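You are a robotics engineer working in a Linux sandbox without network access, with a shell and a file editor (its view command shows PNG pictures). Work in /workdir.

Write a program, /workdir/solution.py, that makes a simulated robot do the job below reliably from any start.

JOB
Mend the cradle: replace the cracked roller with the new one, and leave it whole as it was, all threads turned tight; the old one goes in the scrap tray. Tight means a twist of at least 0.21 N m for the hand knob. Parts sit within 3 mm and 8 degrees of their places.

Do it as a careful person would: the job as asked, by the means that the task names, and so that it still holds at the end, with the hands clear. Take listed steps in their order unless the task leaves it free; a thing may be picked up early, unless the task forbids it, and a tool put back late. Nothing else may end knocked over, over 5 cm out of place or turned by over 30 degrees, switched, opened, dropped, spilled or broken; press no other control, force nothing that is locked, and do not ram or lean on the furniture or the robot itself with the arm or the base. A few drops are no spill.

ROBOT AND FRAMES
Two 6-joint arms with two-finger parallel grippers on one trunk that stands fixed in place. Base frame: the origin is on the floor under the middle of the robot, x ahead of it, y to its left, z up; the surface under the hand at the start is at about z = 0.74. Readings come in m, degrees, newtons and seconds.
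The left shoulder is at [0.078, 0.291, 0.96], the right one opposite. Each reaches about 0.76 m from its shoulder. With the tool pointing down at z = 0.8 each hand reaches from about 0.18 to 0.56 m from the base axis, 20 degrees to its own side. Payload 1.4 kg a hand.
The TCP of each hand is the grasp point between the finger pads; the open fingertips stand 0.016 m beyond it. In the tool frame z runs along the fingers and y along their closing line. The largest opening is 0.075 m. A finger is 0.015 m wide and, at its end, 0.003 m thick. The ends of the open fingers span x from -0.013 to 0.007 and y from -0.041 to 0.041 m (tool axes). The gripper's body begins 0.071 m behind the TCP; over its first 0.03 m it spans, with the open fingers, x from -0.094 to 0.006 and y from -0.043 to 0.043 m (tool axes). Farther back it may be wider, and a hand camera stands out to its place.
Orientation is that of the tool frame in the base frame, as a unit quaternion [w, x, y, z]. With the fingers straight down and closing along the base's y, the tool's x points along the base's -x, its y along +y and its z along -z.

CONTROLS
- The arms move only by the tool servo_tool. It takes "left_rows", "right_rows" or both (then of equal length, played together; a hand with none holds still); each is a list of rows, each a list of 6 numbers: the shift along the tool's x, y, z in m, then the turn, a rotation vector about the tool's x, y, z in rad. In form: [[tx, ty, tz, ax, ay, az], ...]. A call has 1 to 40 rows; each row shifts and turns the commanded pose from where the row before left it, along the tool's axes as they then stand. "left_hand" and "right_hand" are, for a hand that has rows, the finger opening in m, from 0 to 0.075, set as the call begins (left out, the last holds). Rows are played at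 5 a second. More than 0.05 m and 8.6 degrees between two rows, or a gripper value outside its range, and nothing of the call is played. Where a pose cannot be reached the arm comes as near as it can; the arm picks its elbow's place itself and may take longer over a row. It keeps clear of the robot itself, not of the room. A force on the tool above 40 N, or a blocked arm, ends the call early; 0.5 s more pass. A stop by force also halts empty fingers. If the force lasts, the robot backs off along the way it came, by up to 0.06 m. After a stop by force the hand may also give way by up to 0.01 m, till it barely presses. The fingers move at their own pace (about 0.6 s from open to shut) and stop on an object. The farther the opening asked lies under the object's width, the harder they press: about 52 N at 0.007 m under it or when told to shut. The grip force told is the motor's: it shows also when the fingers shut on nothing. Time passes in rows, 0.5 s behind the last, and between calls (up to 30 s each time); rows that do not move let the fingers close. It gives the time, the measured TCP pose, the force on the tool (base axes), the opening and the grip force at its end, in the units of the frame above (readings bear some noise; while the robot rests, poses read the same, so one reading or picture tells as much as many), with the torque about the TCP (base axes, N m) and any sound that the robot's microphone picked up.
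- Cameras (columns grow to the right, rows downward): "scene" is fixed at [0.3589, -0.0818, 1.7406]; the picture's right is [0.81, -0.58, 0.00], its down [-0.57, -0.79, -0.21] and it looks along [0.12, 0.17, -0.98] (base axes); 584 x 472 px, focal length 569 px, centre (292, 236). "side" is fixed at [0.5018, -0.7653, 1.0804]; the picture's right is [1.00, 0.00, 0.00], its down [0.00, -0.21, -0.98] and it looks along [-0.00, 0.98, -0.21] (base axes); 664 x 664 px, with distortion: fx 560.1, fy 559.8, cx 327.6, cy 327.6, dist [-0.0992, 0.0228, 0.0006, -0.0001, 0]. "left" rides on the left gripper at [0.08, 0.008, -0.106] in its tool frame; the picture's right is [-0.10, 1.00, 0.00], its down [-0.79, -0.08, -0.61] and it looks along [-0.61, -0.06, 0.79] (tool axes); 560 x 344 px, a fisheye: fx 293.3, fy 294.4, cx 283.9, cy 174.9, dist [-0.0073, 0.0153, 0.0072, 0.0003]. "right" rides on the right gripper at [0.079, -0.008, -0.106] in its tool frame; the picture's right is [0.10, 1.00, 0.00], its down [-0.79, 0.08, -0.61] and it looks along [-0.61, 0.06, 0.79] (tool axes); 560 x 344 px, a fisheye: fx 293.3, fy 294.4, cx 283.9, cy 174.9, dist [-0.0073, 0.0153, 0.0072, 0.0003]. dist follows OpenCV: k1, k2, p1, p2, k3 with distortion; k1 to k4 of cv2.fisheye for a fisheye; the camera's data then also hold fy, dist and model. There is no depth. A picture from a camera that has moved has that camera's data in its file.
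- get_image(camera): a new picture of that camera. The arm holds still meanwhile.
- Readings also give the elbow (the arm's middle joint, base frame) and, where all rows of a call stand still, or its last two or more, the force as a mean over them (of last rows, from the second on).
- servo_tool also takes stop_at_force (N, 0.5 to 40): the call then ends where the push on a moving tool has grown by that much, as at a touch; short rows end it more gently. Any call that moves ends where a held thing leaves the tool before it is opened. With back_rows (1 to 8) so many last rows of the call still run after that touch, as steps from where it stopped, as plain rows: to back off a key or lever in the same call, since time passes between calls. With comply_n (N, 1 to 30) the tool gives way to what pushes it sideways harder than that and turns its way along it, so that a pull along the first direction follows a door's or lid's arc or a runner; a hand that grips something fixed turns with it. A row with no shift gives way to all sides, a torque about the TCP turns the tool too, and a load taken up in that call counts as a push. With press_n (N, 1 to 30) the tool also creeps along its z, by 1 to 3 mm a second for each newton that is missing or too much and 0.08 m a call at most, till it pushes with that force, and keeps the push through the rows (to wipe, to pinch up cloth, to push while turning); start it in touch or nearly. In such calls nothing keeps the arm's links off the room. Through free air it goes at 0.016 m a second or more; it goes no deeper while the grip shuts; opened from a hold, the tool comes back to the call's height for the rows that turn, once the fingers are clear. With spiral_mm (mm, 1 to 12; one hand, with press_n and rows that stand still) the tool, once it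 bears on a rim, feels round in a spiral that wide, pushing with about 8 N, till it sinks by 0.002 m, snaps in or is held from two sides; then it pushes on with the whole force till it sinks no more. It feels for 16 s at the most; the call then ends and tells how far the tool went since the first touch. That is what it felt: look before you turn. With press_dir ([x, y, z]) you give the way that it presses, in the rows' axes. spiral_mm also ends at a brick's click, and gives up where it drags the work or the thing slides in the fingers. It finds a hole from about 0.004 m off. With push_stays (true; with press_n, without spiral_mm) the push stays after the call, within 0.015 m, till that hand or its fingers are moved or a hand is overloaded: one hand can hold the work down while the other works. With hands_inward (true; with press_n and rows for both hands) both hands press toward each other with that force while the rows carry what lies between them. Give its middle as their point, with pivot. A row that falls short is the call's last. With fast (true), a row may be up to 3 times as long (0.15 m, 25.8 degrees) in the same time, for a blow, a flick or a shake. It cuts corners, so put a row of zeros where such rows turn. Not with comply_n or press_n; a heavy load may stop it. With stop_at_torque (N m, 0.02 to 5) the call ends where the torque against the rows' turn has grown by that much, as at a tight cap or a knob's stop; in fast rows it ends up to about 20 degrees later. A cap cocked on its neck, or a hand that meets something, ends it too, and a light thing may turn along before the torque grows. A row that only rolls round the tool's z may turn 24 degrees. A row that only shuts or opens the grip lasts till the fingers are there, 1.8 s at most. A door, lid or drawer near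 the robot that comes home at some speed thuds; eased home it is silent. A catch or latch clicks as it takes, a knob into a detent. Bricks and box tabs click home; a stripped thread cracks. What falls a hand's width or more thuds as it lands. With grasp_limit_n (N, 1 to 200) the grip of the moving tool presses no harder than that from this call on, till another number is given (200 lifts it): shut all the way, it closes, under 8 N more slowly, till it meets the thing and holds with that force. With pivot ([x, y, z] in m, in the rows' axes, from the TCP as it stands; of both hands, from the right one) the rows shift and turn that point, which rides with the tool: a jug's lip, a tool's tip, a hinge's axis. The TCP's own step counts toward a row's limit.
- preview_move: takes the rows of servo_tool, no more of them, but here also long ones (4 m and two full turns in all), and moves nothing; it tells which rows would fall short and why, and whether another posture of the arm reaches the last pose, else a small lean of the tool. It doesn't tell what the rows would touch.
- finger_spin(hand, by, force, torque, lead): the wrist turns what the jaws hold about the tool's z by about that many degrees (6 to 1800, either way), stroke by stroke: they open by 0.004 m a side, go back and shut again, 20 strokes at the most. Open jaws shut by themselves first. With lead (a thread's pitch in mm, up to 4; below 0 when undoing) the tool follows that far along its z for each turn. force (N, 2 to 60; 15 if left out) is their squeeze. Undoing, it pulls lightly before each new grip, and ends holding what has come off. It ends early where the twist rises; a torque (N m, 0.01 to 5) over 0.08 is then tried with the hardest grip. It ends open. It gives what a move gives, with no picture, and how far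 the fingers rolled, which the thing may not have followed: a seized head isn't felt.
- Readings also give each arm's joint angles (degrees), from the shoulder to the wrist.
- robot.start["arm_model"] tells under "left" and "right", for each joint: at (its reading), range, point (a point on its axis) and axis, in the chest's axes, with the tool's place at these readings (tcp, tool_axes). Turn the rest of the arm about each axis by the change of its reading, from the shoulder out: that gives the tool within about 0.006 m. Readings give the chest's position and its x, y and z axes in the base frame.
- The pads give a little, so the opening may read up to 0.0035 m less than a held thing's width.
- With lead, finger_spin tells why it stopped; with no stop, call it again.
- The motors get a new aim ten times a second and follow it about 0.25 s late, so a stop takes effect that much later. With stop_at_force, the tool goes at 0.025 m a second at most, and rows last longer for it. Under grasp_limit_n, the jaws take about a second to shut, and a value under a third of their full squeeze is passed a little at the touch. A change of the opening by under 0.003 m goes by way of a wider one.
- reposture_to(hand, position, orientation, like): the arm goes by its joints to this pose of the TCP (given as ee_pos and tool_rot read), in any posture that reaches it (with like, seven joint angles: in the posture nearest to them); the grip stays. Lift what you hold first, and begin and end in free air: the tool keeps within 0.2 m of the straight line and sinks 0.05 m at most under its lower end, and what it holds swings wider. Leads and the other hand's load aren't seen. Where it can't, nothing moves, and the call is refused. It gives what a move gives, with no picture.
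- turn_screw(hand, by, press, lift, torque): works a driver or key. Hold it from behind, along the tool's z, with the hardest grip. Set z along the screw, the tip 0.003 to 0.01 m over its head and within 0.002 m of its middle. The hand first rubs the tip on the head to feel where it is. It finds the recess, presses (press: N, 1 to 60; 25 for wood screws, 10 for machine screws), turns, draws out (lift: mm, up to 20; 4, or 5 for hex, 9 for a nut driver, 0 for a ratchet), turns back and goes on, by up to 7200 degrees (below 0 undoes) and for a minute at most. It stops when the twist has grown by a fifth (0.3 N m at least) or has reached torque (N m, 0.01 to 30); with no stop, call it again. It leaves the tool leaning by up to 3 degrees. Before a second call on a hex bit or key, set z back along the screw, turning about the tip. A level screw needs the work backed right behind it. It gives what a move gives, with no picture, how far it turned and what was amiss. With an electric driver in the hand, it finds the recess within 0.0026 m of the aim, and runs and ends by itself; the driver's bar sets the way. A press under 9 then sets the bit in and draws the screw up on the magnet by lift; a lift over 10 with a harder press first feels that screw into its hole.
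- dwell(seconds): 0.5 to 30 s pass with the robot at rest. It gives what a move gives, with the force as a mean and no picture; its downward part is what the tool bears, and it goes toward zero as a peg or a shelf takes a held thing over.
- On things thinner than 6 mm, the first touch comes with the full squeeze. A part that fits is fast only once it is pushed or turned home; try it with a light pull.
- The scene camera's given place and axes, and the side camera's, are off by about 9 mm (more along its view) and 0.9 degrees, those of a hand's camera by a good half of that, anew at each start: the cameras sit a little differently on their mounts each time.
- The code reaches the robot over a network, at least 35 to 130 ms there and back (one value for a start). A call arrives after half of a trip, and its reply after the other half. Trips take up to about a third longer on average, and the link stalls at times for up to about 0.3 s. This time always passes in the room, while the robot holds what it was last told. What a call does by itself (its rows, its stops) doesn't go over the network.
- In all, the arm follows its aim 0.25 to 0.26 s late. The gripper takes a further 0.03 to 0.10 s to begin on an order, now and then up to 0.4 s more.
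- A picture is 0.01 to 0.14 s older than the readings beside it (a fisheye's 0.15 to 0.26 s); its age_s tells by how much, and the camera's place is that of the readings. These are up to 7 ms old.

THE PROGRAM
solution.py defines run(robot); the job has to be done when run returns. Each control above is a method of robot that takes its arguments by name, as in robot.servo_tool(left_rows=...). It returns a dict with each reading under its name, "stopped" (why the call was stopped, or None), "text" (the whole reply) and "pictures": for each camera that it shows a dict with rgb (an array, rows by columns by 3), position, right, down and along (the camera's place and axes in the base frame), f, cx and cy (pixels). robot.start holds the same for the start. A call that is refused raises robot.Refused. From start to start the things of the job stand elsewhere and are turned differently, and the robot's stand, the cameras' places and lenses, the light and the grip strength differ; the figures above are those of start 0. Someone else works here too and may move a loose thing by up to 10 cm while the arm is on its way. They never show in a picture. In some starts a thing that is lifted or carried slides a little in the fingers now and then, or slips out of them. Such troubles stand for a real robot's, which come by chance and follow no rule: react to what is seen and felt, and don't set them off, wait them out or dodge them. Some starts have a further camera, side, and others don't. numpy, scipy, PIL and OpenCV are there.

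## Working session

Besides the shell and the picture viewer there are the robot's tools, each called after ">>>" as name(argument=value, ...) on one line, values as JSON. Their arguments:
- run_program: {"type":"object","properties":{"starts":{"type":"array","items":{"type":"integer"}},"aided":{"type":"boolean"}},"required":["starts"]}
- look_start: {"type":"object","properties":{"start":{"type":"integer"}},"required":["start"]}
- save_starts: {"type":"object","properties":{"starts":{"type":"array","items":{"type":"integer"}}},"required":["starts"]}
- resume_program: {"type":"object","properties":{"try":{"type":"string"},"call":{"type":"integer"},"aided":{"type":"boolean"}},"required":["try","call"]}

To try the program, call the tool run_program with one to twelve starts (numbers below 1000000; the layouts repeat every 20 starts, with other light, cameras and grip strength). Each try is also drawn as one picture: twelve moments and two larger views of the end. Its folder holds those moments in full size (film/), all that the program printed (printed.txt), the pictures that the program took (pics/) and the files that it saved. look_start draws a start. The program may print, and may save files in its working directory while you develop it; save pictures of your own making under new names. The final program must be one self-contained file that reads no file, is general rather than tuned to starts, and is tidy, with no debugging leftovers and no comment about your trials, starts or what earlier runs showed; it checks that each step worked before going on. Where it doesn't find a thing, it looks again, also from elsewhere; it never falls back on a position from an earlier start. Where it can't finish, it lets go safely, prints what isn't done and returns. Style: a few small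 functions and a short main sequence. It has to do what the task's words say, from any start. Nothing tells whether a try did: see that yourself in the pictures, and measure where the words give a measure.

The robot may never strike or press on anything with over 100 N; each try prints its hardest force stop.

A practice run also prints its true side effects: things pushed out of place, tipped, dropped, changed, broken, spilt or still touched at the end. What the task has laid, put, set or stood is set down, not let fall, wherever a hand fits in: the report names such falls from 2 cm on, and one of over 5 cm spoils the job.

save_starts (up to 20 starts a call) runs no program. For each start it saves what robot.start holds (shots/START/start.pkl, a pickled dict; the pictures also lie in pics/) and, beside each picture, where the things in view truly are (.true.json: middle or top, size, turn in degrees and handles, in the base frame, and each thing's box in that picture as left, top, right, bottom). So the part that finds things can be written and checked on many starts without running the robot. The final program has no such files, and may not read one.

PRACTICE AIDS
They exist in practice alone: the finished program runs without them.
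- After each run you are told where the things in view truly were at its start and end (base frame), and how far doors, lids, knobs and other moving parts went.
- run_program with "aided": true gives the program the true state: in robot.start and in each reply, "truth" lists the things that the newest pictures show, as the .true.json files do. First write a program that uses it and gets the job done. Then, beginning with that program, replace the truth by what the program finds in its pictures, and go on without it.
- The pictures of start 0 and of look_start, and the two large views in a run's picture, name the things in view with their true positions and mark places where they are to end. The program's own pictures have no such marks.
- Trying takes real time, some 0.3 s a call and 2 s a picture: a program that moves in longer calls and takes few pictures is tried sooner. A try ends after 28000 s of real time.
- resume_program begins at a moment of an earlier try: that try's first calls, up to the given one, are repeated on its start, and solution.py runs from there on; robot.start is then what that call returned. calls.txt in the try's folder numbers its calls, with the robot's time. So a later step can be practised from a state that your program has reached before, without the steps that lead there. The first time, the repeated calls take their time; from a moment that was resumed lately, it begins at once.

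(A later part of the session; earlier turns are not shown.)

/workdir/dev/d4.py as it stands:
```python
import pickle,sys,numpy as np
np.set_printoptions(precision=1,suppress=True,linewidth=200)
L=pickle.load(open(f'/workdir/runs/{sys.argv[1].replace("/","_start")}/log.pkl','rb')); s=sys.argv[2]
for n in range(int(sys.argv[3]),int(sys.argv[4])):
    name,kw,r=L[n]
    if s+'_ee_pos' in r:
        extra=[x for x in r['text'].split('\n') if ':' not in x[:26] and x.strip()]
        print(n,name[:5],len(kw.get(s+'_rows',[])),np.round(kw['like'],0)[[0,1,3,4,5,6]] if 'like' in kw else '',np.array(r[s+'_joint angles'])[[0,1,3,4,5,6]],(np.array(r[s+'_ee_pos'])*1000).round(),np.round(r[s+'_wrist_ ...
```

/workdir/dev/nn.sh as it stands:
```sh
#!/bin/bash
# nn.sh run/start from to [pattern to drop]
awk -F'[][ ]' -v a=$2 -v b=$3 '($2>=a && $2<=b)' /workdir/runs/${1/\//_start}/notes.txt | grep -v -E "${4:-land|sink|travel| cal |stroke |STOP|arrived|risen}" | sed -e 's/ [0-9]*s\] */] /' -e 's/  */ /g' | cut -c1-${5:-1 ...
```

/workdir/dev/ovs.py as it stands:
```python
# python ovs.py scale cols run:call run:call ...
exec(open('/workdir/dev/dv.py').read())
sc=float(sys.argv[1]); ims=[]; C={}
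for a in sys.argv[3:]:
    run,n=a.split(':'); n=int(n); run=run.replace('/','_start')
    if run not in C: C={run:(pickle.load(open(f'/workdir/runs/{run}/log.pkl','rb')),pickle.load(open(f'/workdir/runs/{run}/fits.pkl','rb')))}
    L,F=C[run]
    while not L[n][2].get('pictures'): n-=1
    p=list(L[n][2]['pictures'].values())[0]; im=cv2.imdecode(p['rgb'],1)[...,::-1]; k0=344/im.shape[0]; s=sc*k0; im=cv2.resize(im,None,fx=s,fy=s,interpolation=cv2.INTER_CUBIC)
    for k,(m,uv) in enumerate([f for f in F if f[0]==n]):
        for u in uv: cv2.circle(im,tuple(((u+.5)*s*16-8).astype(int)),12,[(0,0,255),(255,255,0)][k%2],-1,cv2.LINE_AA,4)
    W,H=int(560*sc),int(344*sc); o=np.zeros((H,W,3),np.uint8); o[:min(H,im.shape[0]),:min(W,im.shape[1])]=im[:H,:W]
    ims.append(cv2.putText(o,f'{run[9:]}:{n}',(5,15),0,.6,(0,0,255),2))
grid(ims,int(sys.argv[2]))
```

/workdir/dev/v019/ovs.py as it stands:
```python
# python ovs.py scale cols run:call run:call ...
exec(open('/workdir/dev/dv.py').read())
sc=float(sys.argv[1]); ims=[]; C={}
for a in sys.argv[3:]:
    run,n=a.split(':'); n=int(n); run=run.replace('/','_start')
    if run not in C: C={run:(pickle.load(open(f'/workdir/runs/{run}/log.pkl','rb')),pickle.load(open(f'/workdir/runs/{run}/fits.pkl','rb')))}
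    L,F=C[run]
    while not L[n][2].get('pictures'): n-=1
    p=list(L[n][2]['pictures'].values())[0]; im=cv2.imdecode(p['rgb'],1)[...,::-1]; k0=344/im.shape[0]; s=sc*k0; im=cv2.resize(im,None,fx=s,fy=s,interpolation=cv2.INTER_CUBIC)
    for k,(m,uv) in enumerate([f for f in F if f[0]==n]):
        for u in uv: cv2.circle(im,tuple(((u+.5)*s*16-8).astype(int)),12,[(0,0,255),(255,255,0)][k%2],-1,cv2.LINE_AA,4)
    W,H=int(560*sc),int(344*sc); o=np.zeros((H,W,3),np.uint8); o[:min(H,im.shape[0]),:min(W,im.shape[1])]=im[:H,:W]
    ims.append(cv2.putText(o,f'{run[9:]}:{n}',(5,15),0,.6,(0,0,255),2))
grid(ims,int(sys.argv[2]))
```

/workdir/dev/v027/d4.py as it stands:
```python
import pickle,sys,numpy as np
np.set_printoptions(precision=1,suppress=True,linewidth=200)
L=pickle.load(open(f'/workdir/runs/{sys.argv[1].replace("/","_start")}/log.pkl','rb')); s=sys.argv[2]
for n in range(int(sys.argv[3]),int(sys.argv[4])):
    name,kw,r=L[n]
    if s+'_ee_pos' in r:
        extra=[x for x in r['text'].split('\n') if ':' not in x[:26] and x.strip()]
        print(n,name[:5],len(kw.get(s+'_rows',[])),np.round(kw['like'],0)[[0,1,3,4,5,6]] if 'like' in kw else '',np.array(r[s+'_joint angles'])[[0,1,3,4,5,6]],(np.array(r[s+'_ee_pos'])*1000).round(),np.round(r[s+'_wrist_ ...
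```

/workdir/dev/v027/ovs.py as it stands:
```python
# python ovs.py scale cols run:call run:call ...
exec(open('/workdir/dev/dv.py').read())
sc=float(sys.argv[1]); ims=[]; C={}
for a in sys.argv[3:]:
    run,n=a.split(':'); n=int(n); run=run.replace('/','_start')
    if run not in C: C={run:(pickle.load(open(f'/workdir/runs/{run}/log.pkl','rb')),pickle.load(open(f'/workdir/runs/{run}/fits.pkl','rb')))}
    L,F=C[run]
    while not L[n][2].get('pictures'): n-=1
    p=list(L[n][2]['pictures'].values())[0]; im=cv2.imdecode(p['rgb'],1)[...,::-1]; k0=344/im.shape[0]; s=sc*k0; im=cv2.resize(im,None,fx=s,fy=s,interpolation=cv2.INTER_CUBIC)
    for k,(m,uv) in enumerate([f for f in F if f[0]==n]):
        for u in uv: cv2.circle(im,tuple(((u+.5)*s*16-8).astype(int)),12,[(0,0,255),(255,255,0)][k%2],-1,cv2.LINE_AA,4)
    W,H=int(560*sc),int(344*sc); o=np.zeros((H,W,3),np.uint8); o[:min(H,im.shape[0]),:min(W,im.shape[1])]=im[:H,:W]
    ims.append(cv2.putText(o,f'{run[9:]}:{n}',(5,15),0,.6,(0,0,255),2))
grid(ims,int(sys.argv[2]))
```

```bash
cd /workdir/dev && ./nn.sh 029/100 690 760 "land|travel|STOP|arrived|risen|find (cradle|scrap|keeper|hand|new)" 190; echo; ./nn.sh 029/104 480 575 "land|travel|STOP|arrived|risen|find (cradle|scrap|keeper|hand)" 190; echo; ./nn.sh 029/107 385 420 "land|travel|STOP|arrived|risen|find (cradle|scrap|keeper|hand|new)" 190; echo;  ./nn.sh 029/109 745 770 "land|travel|STOP|arrived|risen|find (cradle|scrap|hand|new|crack)" 190; echo;  ./nn.sh 029/119 598 625 "land|travel|STOP|arrived|risen|find (cradle|scrap|new|crack)" 190
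```

```text
[690] width 0.0308 | truth-me [-8. 5.] yaw 0 foot 0.752 tilt 15
[696] hand cracked roller 0.72 54 [-0.39 0.02 -0.81 -0.02 0.65 -0.13]
[696] lifted | truth-me [-8. 4.] yaw 0 foot 0.781 tilt 14
[696] plan put the cracked roller there 0.0
[699] short [-25.05 -25.66 54.61 -27.37 1.14 97.36]
[699] TROUBLE the left arm stopped in row 10 (left hand): the held thing left the tool; the commanded pose is now the measured one
[699] STEP scrap_old_roller
[706] find cracked roller 0.03 0.61 z 57 | truth-me [-14. -70.] yaw -58 foot 0.764 tilt 30
[706] find cracked roller 0.4 1.50 z 57 | truth-me [-10. 0.] yaw 7 foot 0.764 tilt 30
[709] sync [-13. 7.9 -22.9 2.65 4.51 -0.05]
[714] look cracked roller 0.95 98 [ 3.09 -5.99 11.96 -6.33 4.3 2.91]
[714] plan carry the cracked roller to its place 0.8
[714] take cracked roller left [-0. 3.04 5.47] tool z [ 0.06 0.11 -0.99] | truth-me [-13. 6.] yaw 4 foot 0.764 tilt 30
[719] look cracked roller 0.86 98 [-5.5 2.25 0.23 -1.4 0.76 -0.54]
[722] look cracked roller 0.90 100 [-0.44 -0.6 -1.84 0.08 -0.07 -0.09]
[724] width 0.0301 | truth-me [-8. 5.] yaw 5 foot 0.763 tilt 30
[728] hand cracked roller 0.79 56 [ 0.27 0.09 1.29 -0.3 -0.02 -0.22]
[728] lifted | truth-me [-8. 3.] yaw 4 foot 0.793 tilt 30
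[728] plan put the cracked roller there 0.5
[733] hand cracked roller 0.84 57 [-0.22 0.04 0.23 0.07 0. 0.09]
[733] look scrap tray 1.00 99 [-0.33 0.56 -4.46 0.03 -0. 0.03]
[738] sink [5.04 4.53 2.17 0.74]
[741] laid cracked roller dz 0.1 | truth-me [-9. 4.] yaw -1 foot 0.734 tilt 34
[745] look cracked roller 0.43 94 [-1.22 0.78 3.03 -0.11 0.19 -0.09]
[745] TROUBLE the cracked roller is not where it was
[745] STEP scrap_old_roller
[751] find cracked roller 0.03 1.73 z 24 | truth-me [-8. 1.] yaw -0 foot 0.734 tilt 34
[751] STEP put_back
[751] plan carry the new roller to its place 1.4
[751] take new roller left [-0. 15.04 5.47] tool z [ 0.23 -0.11 -0.97] | truth-me [-9. 5.] yaw -0 foot 0.730 tilt 34
[756] look new roller 0.98 96 [-1.84 -1.63 3.54 -0.1 -0.21 0.06]
[759] look new roller 0.97 100 [-0.15 -0.26 0.03 0.1 0.21 -0.03]

[481] width 0.0322 | truth-me [-16. 5.] yaw -0 foot 0.752 tilt 16
[487] hand cracked roller 0.62 61 [ 0.64 0.19 -1.42 -0.13 0.96 0.78]
[487] lifted | truth-me [-17. 6.] yaw 0 foot 0.782 tilt 15
[487] plan put the cracked roller there 0.2
[490] sync [-2.7 0.5 -3. 0.1 0.06 -0. ]
[493] hand cracked roller 0.63 59 [-0.09 0. 0.08 -0.01 -0.77 -0.13]
[493] look scrap tray 0.91 93 [-6.27 2.53 -4.72 0.08 -0.13 0.14]
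[498] sink [ 4.43 3.74 0.5 -0.04]
[501] laid cracked roller dz 2.8 | truth-me [-25. 13.] yaw -0 foot 0.734 tilt 40
[505] look cracked roller 0.25 73 [-11.04 13.3 2.56 11.63 -6.01 -0.62]
[505] TROUBLE the cracked roller is not where it was
[505] STEP scrap_old_roller
[511] find cracked roller 0.03 1.55 z 24 | truth-me [-18. 5.] yaw -0 foot 0.735 tilt 60
[511] find new roller 0.03 1.89 z 24 | truth-me [-17. 3.] yaw -0 foot 0.740 tilt 0
[516] STEP put_back
[516] plan carry the new roller to its place 4.5
[516] take new roller right [-2.73 15.04 4.74] tool z [ 0.51 0.19 -0.84] | truth-me [-17. 3.] yaw -0 foot 0.740 tilt 0
[520] sync0 [ 1.3 2. 1.6 -0.07 -1.15 -0.96]
[525] look new roller 0.98 88 [ 0.41 0.1 -1.51 -0.07 -0.07 -0.21]
[529] look new roller 0.24 79 [ 9.48 10.69 16.22 8.91 10.18 -1.8 ]
[529] TROUBLE the new roller is not where it was
[529] STEP put_back
[535] find cracked roller 0.03 1.55 z 24 | truth-me [-18. 5.] yaw -0 foot 0.735 tilt 60
[535] find new roller 0.03 1.88 z 24 | truth-me [-17. 3.] yaw -0 foot 0.735 tilt 75
[535] plan carry the new roller to its place 5.5
[535] take new roller right [-6.58 -7.71 7.3 ] tool z [ 0.72 0.17 -0.67] | truth-me [-17. 3.] yaw -0 foot 0.735 tilt 75
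[538] sync [-1.1 -1.6 -2.5 -0.08 0.24 -0.23]
[540] look new roller 1.00 75 [ 0.82 0.42 -0.82 0.18 0.2 -0.35]
[544] look new roller 0.98 82 [-0.07 0.48 0.44 -0.02 -0.02 0.26]
[546] width 0.0 | truth-me [17. 25.] yaw 1 foot 0.730 tilt 143
[546] TROUBLE the fingers are not on the new roller
[546] STEP put_back
[554] find cracked roller 0.03 1.55 z 24 | truth-me [-18. 4.] yaw -0 foot 0.735 tilt 60
[554] find new roller 0.03 1.40 z 24 | truth-me [-18. 3.] yaw 0 foot 0.730 tilt 143
[555] sync0 [ 0.3 2.3 4.1 1.28 -0.27 0.33]
[560] plan carry the new roller to its place 6.0
[560] take new roller right [-7.95 4.29 5.78] tool z [ 0.8 0.27 -0.53] | truth-me [-18. 3.] yaw 0 foot 0.730 tilt 143
[570] look new roller 0.99 74 [ 0.15 1.59 -0.59 0.2 0.23 0.38]
[573] look new roller 0.95 94 [ 0.37 -0.67 0.44 0.07 0.08 0.17]
[575] width 0.0298 | truth-me [-18. 2.] yaw -0 foot 0.730 tilt 143

[389] hand cracked roller 0.68 57 [ 0.97 0.02 -1.83 -0.07 0.77 -0.06]
[389] lifted | truth-me [-9. -6.] yaw -1 foot 0.785 tilt 15
[389] plan put the cracked roller there 0.7
[395] hand cracked roller 0.74 57 [-0.27 0.12 0.28 -0.11 -0.74 -0.05]
[395] look scrap tray 1.00 88 [ 0.05 0.17 3.74 0.17 0.14 -0.69]
[399] sink [3. 1.62 0.32]
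[402] laid cracked roller dz 2.5 | truth-me [ -6. -14.] yaw -1 foot 0.739 tilt 11
[405] look cracked roller 0.39 99 [-1.75 -5.06 1.25 -0.01 -0.02 -0.19]
[405] TROUBLE the cracked roller is not where it was
[405] STEP scrap_old_roller
[410] sync [-2. 0.3 -1.2 0.16 0.01 -0.16]
[411] find cracked roller 0.03 1.64 z 24 | truth-me [-11. -10.] yaw -1 foot 0.739 tilt 11
[411] STEP put_back
[411] plan carry the new roller to its place 1.9
[411] take new roller right [1.42 3.04 5.28] tool z [ 0.3 -0.2 -0.93] | truth-me [-14. -7.] yaw -1 foot 0.740 tilt 0
[414] sync [-1. 0.8 -5.4 0.4 0.4 0.13]
[416] look new roller 1.00 78 [ 1.13 -0.6 2.89 0.04 -0.22 -0.17]
[419] look new roller 0.98 95 [-0.54 -0.12 0.42 -0.05 0.25 -0.08]

[747] put [ 0. 0. -0.5] yaw 0 tilt 75
[747] STEP put_back
[747] plan carry the keeper frame to its place 1.1
[747] take keeper frame left [ 3.17 -74. 29.91] tool z [ 0.18 0.21 -0.96] | truth-me [ 1. -2.] yaw -0 foot 0.740 tilt 0
[751] sync0 [ 0.9 4.6 6.3 1.91 -0.51 0.17]
[757] look keeper frame 0.44 472 [-19.41 2.36 0.1 -0.2 -0.13 -0.22]
[757] TROUBLE the keeper frame is not where it was
[757] STEP put_back
[763] find keeper frame 0.03 0.00
[763] find keeper frame 0.4 0.00
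[770] find keeper frame 0.4 1.10 z 0 | truth-me [ 4. -0.] yaw 1 foot 0.740 tilt 0
[770] plan carry the keeper frame to its place 1.1
[770] take keeper frame left [ 3.17 -74. 29.91] tool z [ 0.2 0.19 -0.96] | truth-me [ 4. -0.] yaw 1 foot 0.740 tilt 0

[598] pull -0.2
[602] STEP start_thread
[602] plan turn the hand knob 0.0
[602] strokes right 0 -110.0 70.0
[602] plan reach the hand knob 0.0
[602] take hand knob right [-1. 0. 21.5] tool z [-0. 0. -1.] | truth-me [-4. 8.] yaw 68 foot 0.740 tilt 0
[603] sync0 [-2.3 -0.5 1.3 -0.08 0.41 -0. ]
[609] look hand knob 0.00 71 [-0. -0. 0. 0. -0. -0.]
[609] TROUBLE the hand knob is not where it was
[609] STEP start_thread
[615] find hand knob 0.03 0.00
[615] find hand knob 0.4 1.47 z 0 | truth-me [-6. 5.] yaw -22 foot 0.740 tilt 0
[615] plan turn the hand knob 0.0
[615] strokes right 0 -110.0 70.0
[615] plan reach the hand knob 1.4
[615] take hand knob right [ 3.82 3.82 19.48] tool z [ 0.56 0.14 -0.82] | truth-me [-6. 5.] yaw -22 foot 0.740 tilt 0
[620] look hand knob 0.90 72 [ 4.21 -0.21 1.19 -0. -0. -0. ]
[623] look hand knob 0.80 74 [-0.82 0.15 0.8 0. -0. 0. ]
[625] width 0.029 | truth-me [-8. 4.] yaw -22 foot 0.740 tilt 0
```

```bash
cd /workdir/dev && python ovs.py 0.9 3 029/104:525 029/104:529 029/104:540 029/104:544 029/104:570 029/109:757; ./nn.sh 029/104 516 546 "find" 150; python d4.py 029/104 right 524 530 | cut -c1-110;  python d4.py 029/104 right 539 548 | cut -c1-110
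```

```text
[516] STEP put_back
[516] plan carry the new roller to its place 4.5
[516] take new roller right [-2.73 15.04 4.74] tool z [ 0.51 0.19 -0.84] | truth-me [-17. 3.] yaw -0 foot 0.740 tilt 0
[517] travel left [929.29 0. 30. ] [ 98.2 516.76 1020. ]
[520] sync0 [ 1.3 2. 1.6 -0.07 -1.15 -0.96]
[520] travel right [818.43 0. 30. ] [602.52 -40.27 818.43]
[525] look new roller 0.98 88 [ 0.41 0.1 -1.51 -0.07 -0.07 -0.21]
[526] land [-2.86 -2.78 -4.81 -0.3 0.67 -0.06] q3 61
[527] land [-0.87 -0.56 -2.76 0.26 0.38 -0.12] q3 61
[529] look new roller 0.24 79 [ 9.48 10.69 16.22 8.91 10.18 -1.8 ]
[529] TROUBLE the new roller is not where it was
[529] STEP put_back
[532] travel right [850.62 0. 30. ] [ 98.2 -516.56 1020. ]
[535] plan carry the new roller to its place 5.5
[535] take new roller right [-6.58 -7.71 7.3 ] tool z [ 0.72 0.17 -0.67] | truth-me [-17. 3.] yaw -0 foot 0.735 tilt 75
[536] travel right [823.21 0. 30. ] [625.61 -34.28 811.21]
[538] sync [-1.1 -1.6 -2.5 -0.08 0.24 -0.23]
[540] look new roller 1.00 75 [ 0.82 0.42 -0.82 0.18 0.2 -0.35]
[541] land [-0.96 -1.13 -1.16 -0.23 0.21 -0.2 ] q3 72
[544] look new roller 0.98 82 [-0.07 0.48 0.44 -0.02 -0.02 0.26]
[545] land [ 0.99 0.98 1.92 -0.07 -0.25 0.07] q3 61
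[546] width 0.0 | truth-me [17. 25.] yaw 1 foot 0.730 tilt 143
[546] TROUBLE the fingers are not on the new roller
[546] STEP put_back
524 dwell 0  [23.1 54.3 68.  25.9 90.9 69.3] [585. -34. 821.] [-3. -1.  0.]  
526 servo 9  [22.5 62.3 61.1 26.  90.9 69.2] [600. -34. 782.] [ 0. -1.  1.]  right joints allow a turn about t
527 servo 9  [22.5 62.5 60.6 25.9 90.6 69.5] [602. -32. 784.] [ 1. -1.  1.]  right joints allow a turn about t
528 dwell 0  [22.6 62.5 60.6 25.9 90.6 69.5] [602. -32. 784.] [-0. -1.  1.]  
539 dwell 0  [24.6 53.4 81.1  0.2 97.5 73.2] [610. -26. 808.] [1. 1. 1.]  
541 servo 10  [23.6 61.1 71.8  2.4 97.2 73.2] [633. -27. 783.] [-1. -0.  2.]  right joints allow a turn about 
542 dwell 0  [23.6 61.1 71.8  2.4 97.2 73.2] [633. -27. 782.] [-0. -1.  0.]  
543 dwell 0  [23.6 61.1 71.8  2.4 97.2 73.2] [632. -27. 782.] [-0. -1.  2.]  
545 servo 9  [23.2 68.4 61.   5.3 96.6 72.6] [655. -20. 767.] [ 1. -0.  2.]  right joints allow a turn about t
546 servo 2  [23.4 68.4 61.5  1.8 96.6 73.4] [662. -15. 775.] [ 0. -0.  2.]  right joints allow a turn about t
547 repos 0 [23. 68. 61.  2. 97. 73.] [23.4 68.4 61.3  1.9 96.6 73.4] [663. -14. 775.] [-2. -1.  0.]  
```

View /workdir/v/a.png

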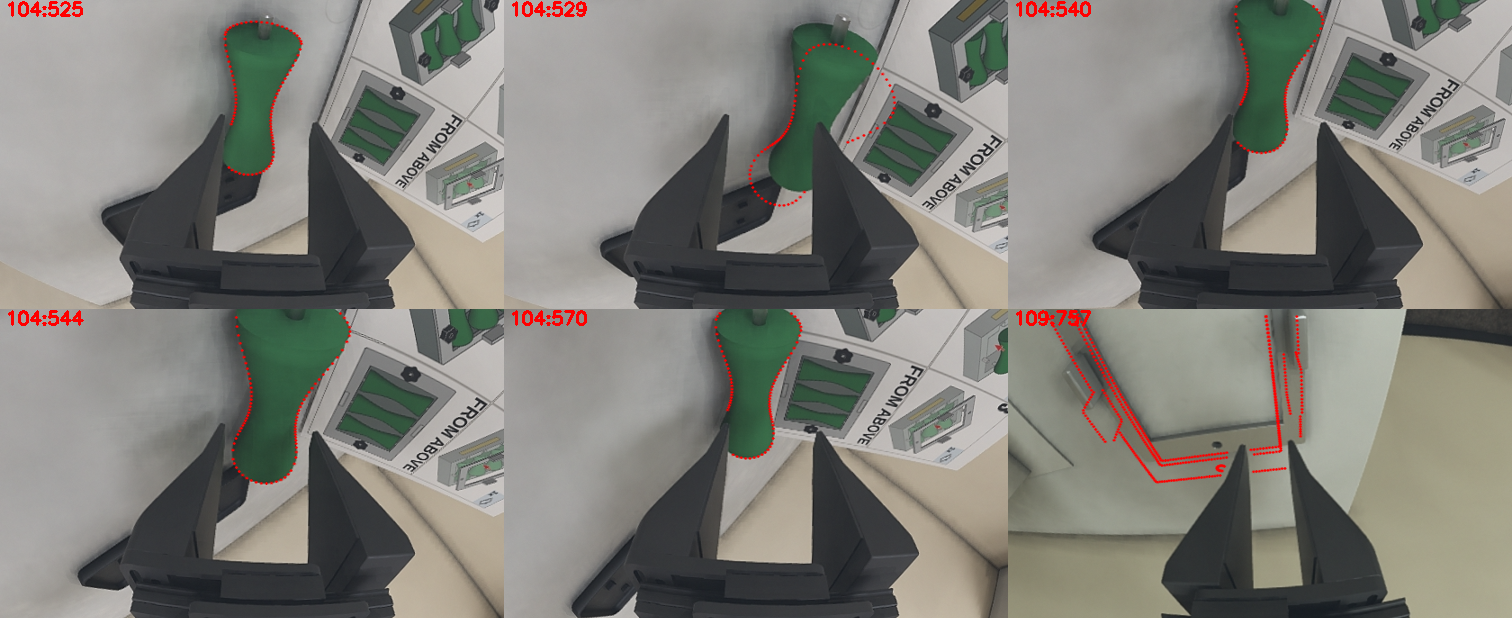

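```bash
cd /workdir/dev && cat s2.py; python s2.py 029; ./nn.sh 029/104 660 960 "land|travel|STOP|arrived|risen|stroke |find |plan|pull [0-9][0-9]|look" 150;  ./nn.sh 029/113 790 890 "land|travel|STOP|arrived|risen|stroke |find |plan|pull [0-9][0-9]|look" 150
```

```text
exec(open('/workdir/dev/dv.py').read())
import re
out=[]
for d in sorted(glob.glob('/workdir/runs/0*_start*')):
    if d.split('/')[-1][:3] not in sys.argv[1:] or not glob.glob(d+'/log.pkl'): continue
    N=open(d+'/notes.txt').read().split('\n')
    L=pickle.load(open(d+'/log.pkl','rb')); name=None
    for i,x in enumerate(N):
        m=re.search(r'\] take (.*) (left|right) ',x)
        if m: name,side=m.groups(); k=0
        if ' above ' in x and name=='hand knob':
            n=int(x[1:].split()[0]); e=np.array(re.search(r'above \[(.*?)\]',x).group(1).split(),float)
            r=L[n][2]; tr=r['truth']; T=qp(r,side); k+=1
            c=[t for t in tr if t['name']=='roller cradle']; o=[t for t in tr if t['name']==name]
            if not c or not o: continue
            o=max(o,key=lambda t:t['centre'][2]); c=c[0]
            off=min((np.array(o['centre'])-apply(shift(*c['centre'])@yawed(c['yaw']),[s,0,.031]) for s in STUDS),key=np.linalg.norm)*1000
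            far=unit(np.cross(T[:3,1],UP)); lat=np.cross(UP,far); z=[]
            for y in N[i+1:]:
                if ' above ' in y or 'STEP' in y: break
                if ' down ' in y or ' turned ' in y: z.append(float(re.search(r'true \[(.*?)\]',y).group(1).split()[2]))
            bias=off-e[:3]
            out.append((d.split('/')[-1].replace('_start','/'),n,k,np.degrees(np.arccos(-T[2,2])),bias@far,bias@lat,bias[2],off@far,off@lat,o['tilt'],z))
B=np.array([o[4:7] for o in out if o[2]==1]); print(len(B),'median',np.median(B,0),'sd',B.std(0))
for o in out:
    if o[2]>1 or not o[-1] or o[-1][-1]>9: print(o[0],o[1],'#%d tilt %.0f bias %.1f %.1f %.1f off %.1f %.1f t%d'%o[2:10],o[10])
print('first-try successes: off',np.array([o[7:9] for o in out if o[2]==1 and o[-1] and o[-1][-1]<=9]).T.round(1))
23 median [ 0.17 -0.12 -0.34] sd [1.11 0.91 1.13]
029/104 688 #1 tilt 3 bias -1.5 -1.0 1.6 off -2.4 -0.8 t1 [13.0, 13.0]
029/104 717 #2 tilt 3 bias -2.0 -1.2 1.1 off -5.5 -1.4 t1 [13.0, 11.0]
029/104 746 #3 tilt 3 bias -1.0 -1.0 1.4 off -3.2 -1.3 t0 [13.0, 13.0]
029/104 781 #4 tilt 3 bias -1.6 -0.5 1.3 off -6.8 -1.0 t1 [13.0, 13.0]
029/104 817 #5 tilt 3 bias -0.8 -0.7 1.4 off -0.1 -0.7 t0 [7.0, 7.0]
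029/113 828 #1 tilt 41 bias 0.3 -1.3 1.0 off -0.7 -1.8 t1 [13.0, 13.0]
029/113 858 #2 tilt 41 bias -0.5 -0.6 0.2 off -3.6 -0.5 t1 [13.0, 13.0]
029/113 890 #3 tilt 41 bias 0.5 -1.4 -0.2 off -0.7 -1.8 t0 [13.0, 7.0]
029/113 923 #4 tilt 41 bias -0.4 -1.7 0.3 off -6.4 -2.0 t1 [13.0, 13.0]
029/113 958 #5 tilt 41 bias -0.6 -1.4 0.0 off 0.7 -1.8 t1 [13.0, 9.0]
029/113 993 #6 tilt 40 bias 0.3 -0.5 0.5 off -2.2 -0.5 t1 [13.0, 13.0]
first-try successes: off [[ 0.   0.9 -2.1 -1.  -3.5 -4.5  0.5  0.1 -1.2 -2.1 -1.4 -0.6 -1.3 -2.5 -1.2  1.3 -0.7 -0.4 -2.4  0.7 -0.2]
 [ 0.1  0.3 -1.3  0.8  0.8 -1.  -1.   1.3  0.4  1.3 -0.6 -2.3  0.2 -0.2  0.4 -1.8 -0.4  0.6 -0.7  0.5  0.3]]
[667] width 0.029 | truth-me [-16. 8.] yaw -22 foot 0.740 tilt 0
[674] hand hand knob 1.00 43 [-0.21 -0.05 -0.25 0.01 -0.09 0.01]
[674] lifted | truth-me [-16. 9.] yaw -22 foot 0.775 tilt 0
[679] hand hand knob 0.52 42 [-0.01 -0.02 -0.01 -0.01 -0.01 0.01]
[683] hand hand knob 0.88 43 [ 0.14 -0.12 0.06 0. -0.03 -0.01]
[687] hand hand knob 1.00 43 [-0.1 0.03 -0.17 -0.01 -0.08 0.01]
[688] above [-0.64 0.61 18.36 -0.07 0.22 -0.42] true [ 2.3 1. 20. ] yaw 76 tilt 1
[691] sink [5.03 1.67 0.07]
[691] down [-0.82 0.39 4.59] true [ 2.3 1. 13. ] yaw 76 tilt 1
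[692] turned true [ 1.5 0.4 13. ] yaw -22 tilt 1
[696] pull 8.3
[708] hand hand knob 0.63 43 [ 0.04 0.01 0.02 -0.01 -0. 0.01]
[712] hand hand knob 1.00 43 [ 0.09 0.01 0.02 0.01 -0.04 -0.01]
[716] hand hand knob 1.00 43 [-0.06 0.05 -0.13 -0. -0.07 0.01]
[717] above [-3.09 1.47 17.93 -0.09 -0.11 -0.41] true [ 5.4 1.8 19. ] yaw 75 tilt 1
[720] sink [3.79 2.37 0.04]
[720] down [-3.86 1.57 4.72] true [ 5.9 0.9 13. ] yaw 76 tilt 1
[721] turned true [-0.2 -0.7 11. ] yaw -23 tilt 1
[737] hand hand knob 0.55 42 [-0.02 0.03 -0.02 -0.01 -0.01 0.01]
[741] hand hand knob 1.00 43 [ 0.14 -0.05 0.03 -0.02 -0.04 0.01]
[745] hand hand knob 1.00 43 [-0.01 0.01 -0.09 -0.02 -0.06 0.01]
[746] above [-2.15 0.81 17.56 -0.01 0.2 -0.09] true [ 3.1 1.5 19. ] yaw 75 tilt 0
[749] sink [4.22 1.79 0.18]
[749] down [-2.16 0.33 4.37] true [ 3.1 1.5 13. ] yaw 75 tilt 1
[750] turned true [ 1.5 0.4 13. ] yaw -23 tilt 1
[770] hand hand knob 0.47 43 [ 0.05 -0. 0.02 -0.01 -0.01 0.01]
[774] hand hand knob 1.00 43 [ 0.07 0. -0.02 -0.01 -0.05 0.01]
[778] hand hand knob 1.00 43 [-0.01 -0. -0.09 -0.02 -0.07 0.01]
[781] above [-4.85 2.11 16.67 0.18 0.04 0.17] true [ 6.7 1.5 18. ] yaw 75 tilt 1
[784] sink [4.52 0.33 0.06]
[784] down [-4.71 2.41 4.75] true [ 6.7 1.5 13. ] yaw 75 tilt 1
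[785] turned true [ 2. -0.4 13. ] yaw -23 tilt 1
[806] hand hand knob 0.65 43 [-0.12 0.05 -0.1 0.01 -0.02 -0.01]
[811] hand hand knob 0.91 43 [ 0.2 -0.08 0.1 -0. -0.02 -0.01]
[814] hand hand knob 1.00 43 [-0.03 0.07 -0.07 -0.01 -0.03 0.01]
[817] above [ 0.58 -0.33 16.55 0.13 0.06 -0.14] true [ 0.1 0.7 18. ] yaw 75 tilt 0
[821] sink [2.8 5.61 1.69 0.09]
[821] down [ 1.47 -0.53 -0.64] true [0.1 0.7 7. ] yaw 75 tilt 0
[822] turned true [0.1 0.7 7. ] yaw -23 tilt 0
[830] pull -3.1
[834] STEP start_thread
[834] strokes left 25 -90.0 30.0
[834] take hand knob left [ 1.11 4.14 20.33] tool z [ 0.41 -0.1 -0.91] | truth-me [-18. 5.] yaw -39 foot 0.740 tilt 0
[844] width 0.0289 | truth-me [-21. 10.] yaw -39 foot 0.740 tilt 1
[848] hand hand knob 0.96 47 [-0.01 -0.05 -0.18 0.01 -0.41 -0.02]
[848] lifted | truth-me [-21. 9.] yaw -39 foot 0.772 tilt 1
[851] sync [-0.6 0.3 -3.4 0.23 0.4 0. ]
[854] hand hand knob 0.89 47 [ 2.11 0.16 1.34 0.02 -0.18 -0.02]
[860] hand hand knob 0.91 47 [-0.04 0.13 -0.13 0.03 -0.21 0. ]
[863] hand hand knob 1.00 47 [ 0.1 -0.06 -0.06 -0. -0.27 -0.02]
[864] above [-1.71 1.18 17.02 -0.16 0.27 -0.08] true [ 3.5 -0.8 17. ] yaw 71 tilt 2
[867] sink [4.65 0.25 0.27]
[867] down [-2.39 1.21 4.83] true [ 4.4 -0.2 13. ] yaw 72 tilt 2
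[868] turned true [ 0.8 -0.2 7. ] yaw 10 tilt 0
[874] pull -0.4
[878] STEP tighten
[878] strokes left 25 -90.0 30.0
[884] on stud 0.94
[888] on stud 0.94
[791] STEP start_thread
[791] strokes right 45 15.0 75.0
[791] take hand knob right [-6.36 0. 18.45] tool z [ 0.71 -0. -0.71] | truth-me [6. 0.] yaw -69 foot 0.740 tilt 0
[795] sync0 [-1.7 3.4 -0.9 0.05 0.4 -0.33]
[806] width 0.0288 | truth-me [2. 0.] yaw -69 foot 0.740 tilt 0
[811] hand hand knob 0.66 58 [-0.19 0.11 -0.12 0. -0.04 0.02]
[811] lifted | truth-me [ 3. -0.] yaw -68 foot 0.773 tilt 0
[816] hand hand knob 0.67 58 [ 1.38 0.15 0.9 -0. -0.1 0.02]
[819] hand hand knob 0.62 58 [ 0.04 0.1 -0.01 -0.01 -0.14 0.01]
[827] hand hand knob 0.48 58 [ 0.06 0.12 0.03 -0.02 -0.07 0.03]
[828] above [-0.39 -1.07 18.04 -0.13 -0.11 -0.19] true [-1.7 0.9 19. ] yaw 15 tilt 1
[831] sink [5.51 0.18 0.23]
[831] down [3.26 1.22 5.23] true [-2.8 -2.5 13. ] yaw 15 tilt 1
[832] turned true [ 2.6 -5.9 13. ] yaw -13 tilt 1
[836] pull 6.0
[848] hand hand knob 0.54 56 [-0.02 0.16 -0.02 -0.01 -0.04 0. ]
[852] hand hand knob 0.61 57 [ 0.03 0.14 0.01 -0.01 -0.07 0. ]
[856] hand hand knob 0.53 57 [ 0.03 0.13 0.01 -0.01 -0.05 0. ]
[858] above [-2.34 -2.08 19.84 0.04 -0.2 0.29] true [-0. 3.6 20. ] yaw 16 tilt 1
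[861] sink [ 5.63 1.59 -0.13]
[861] down [ 1.13 -0.03 5.81] true [-1.9 -0.5 13. ] yaw 15 tilt 1
[862] turned true [ 3.2 -6.7 13. ] yaw -13 tilt 1
[867] pull 5.4
[879] hand hand knob 0.54 59 [-0.15 -0.07 -0.08 -0.01 0.03 -0.02]
[883] hand hand knob 0.66 56 [-0.16 -0.08 -0.1 0. -0.04 -0.01]
[887] hand hand knob 0.50 58 [ 0.21 0.12 0.13 -0. -0.08 0.01]
[890] above [-0.57 -1.09 18.22 0.29 -0.01 -0.09] true [-1.7 0.9 18. ] yaw 15 tilt 0
```

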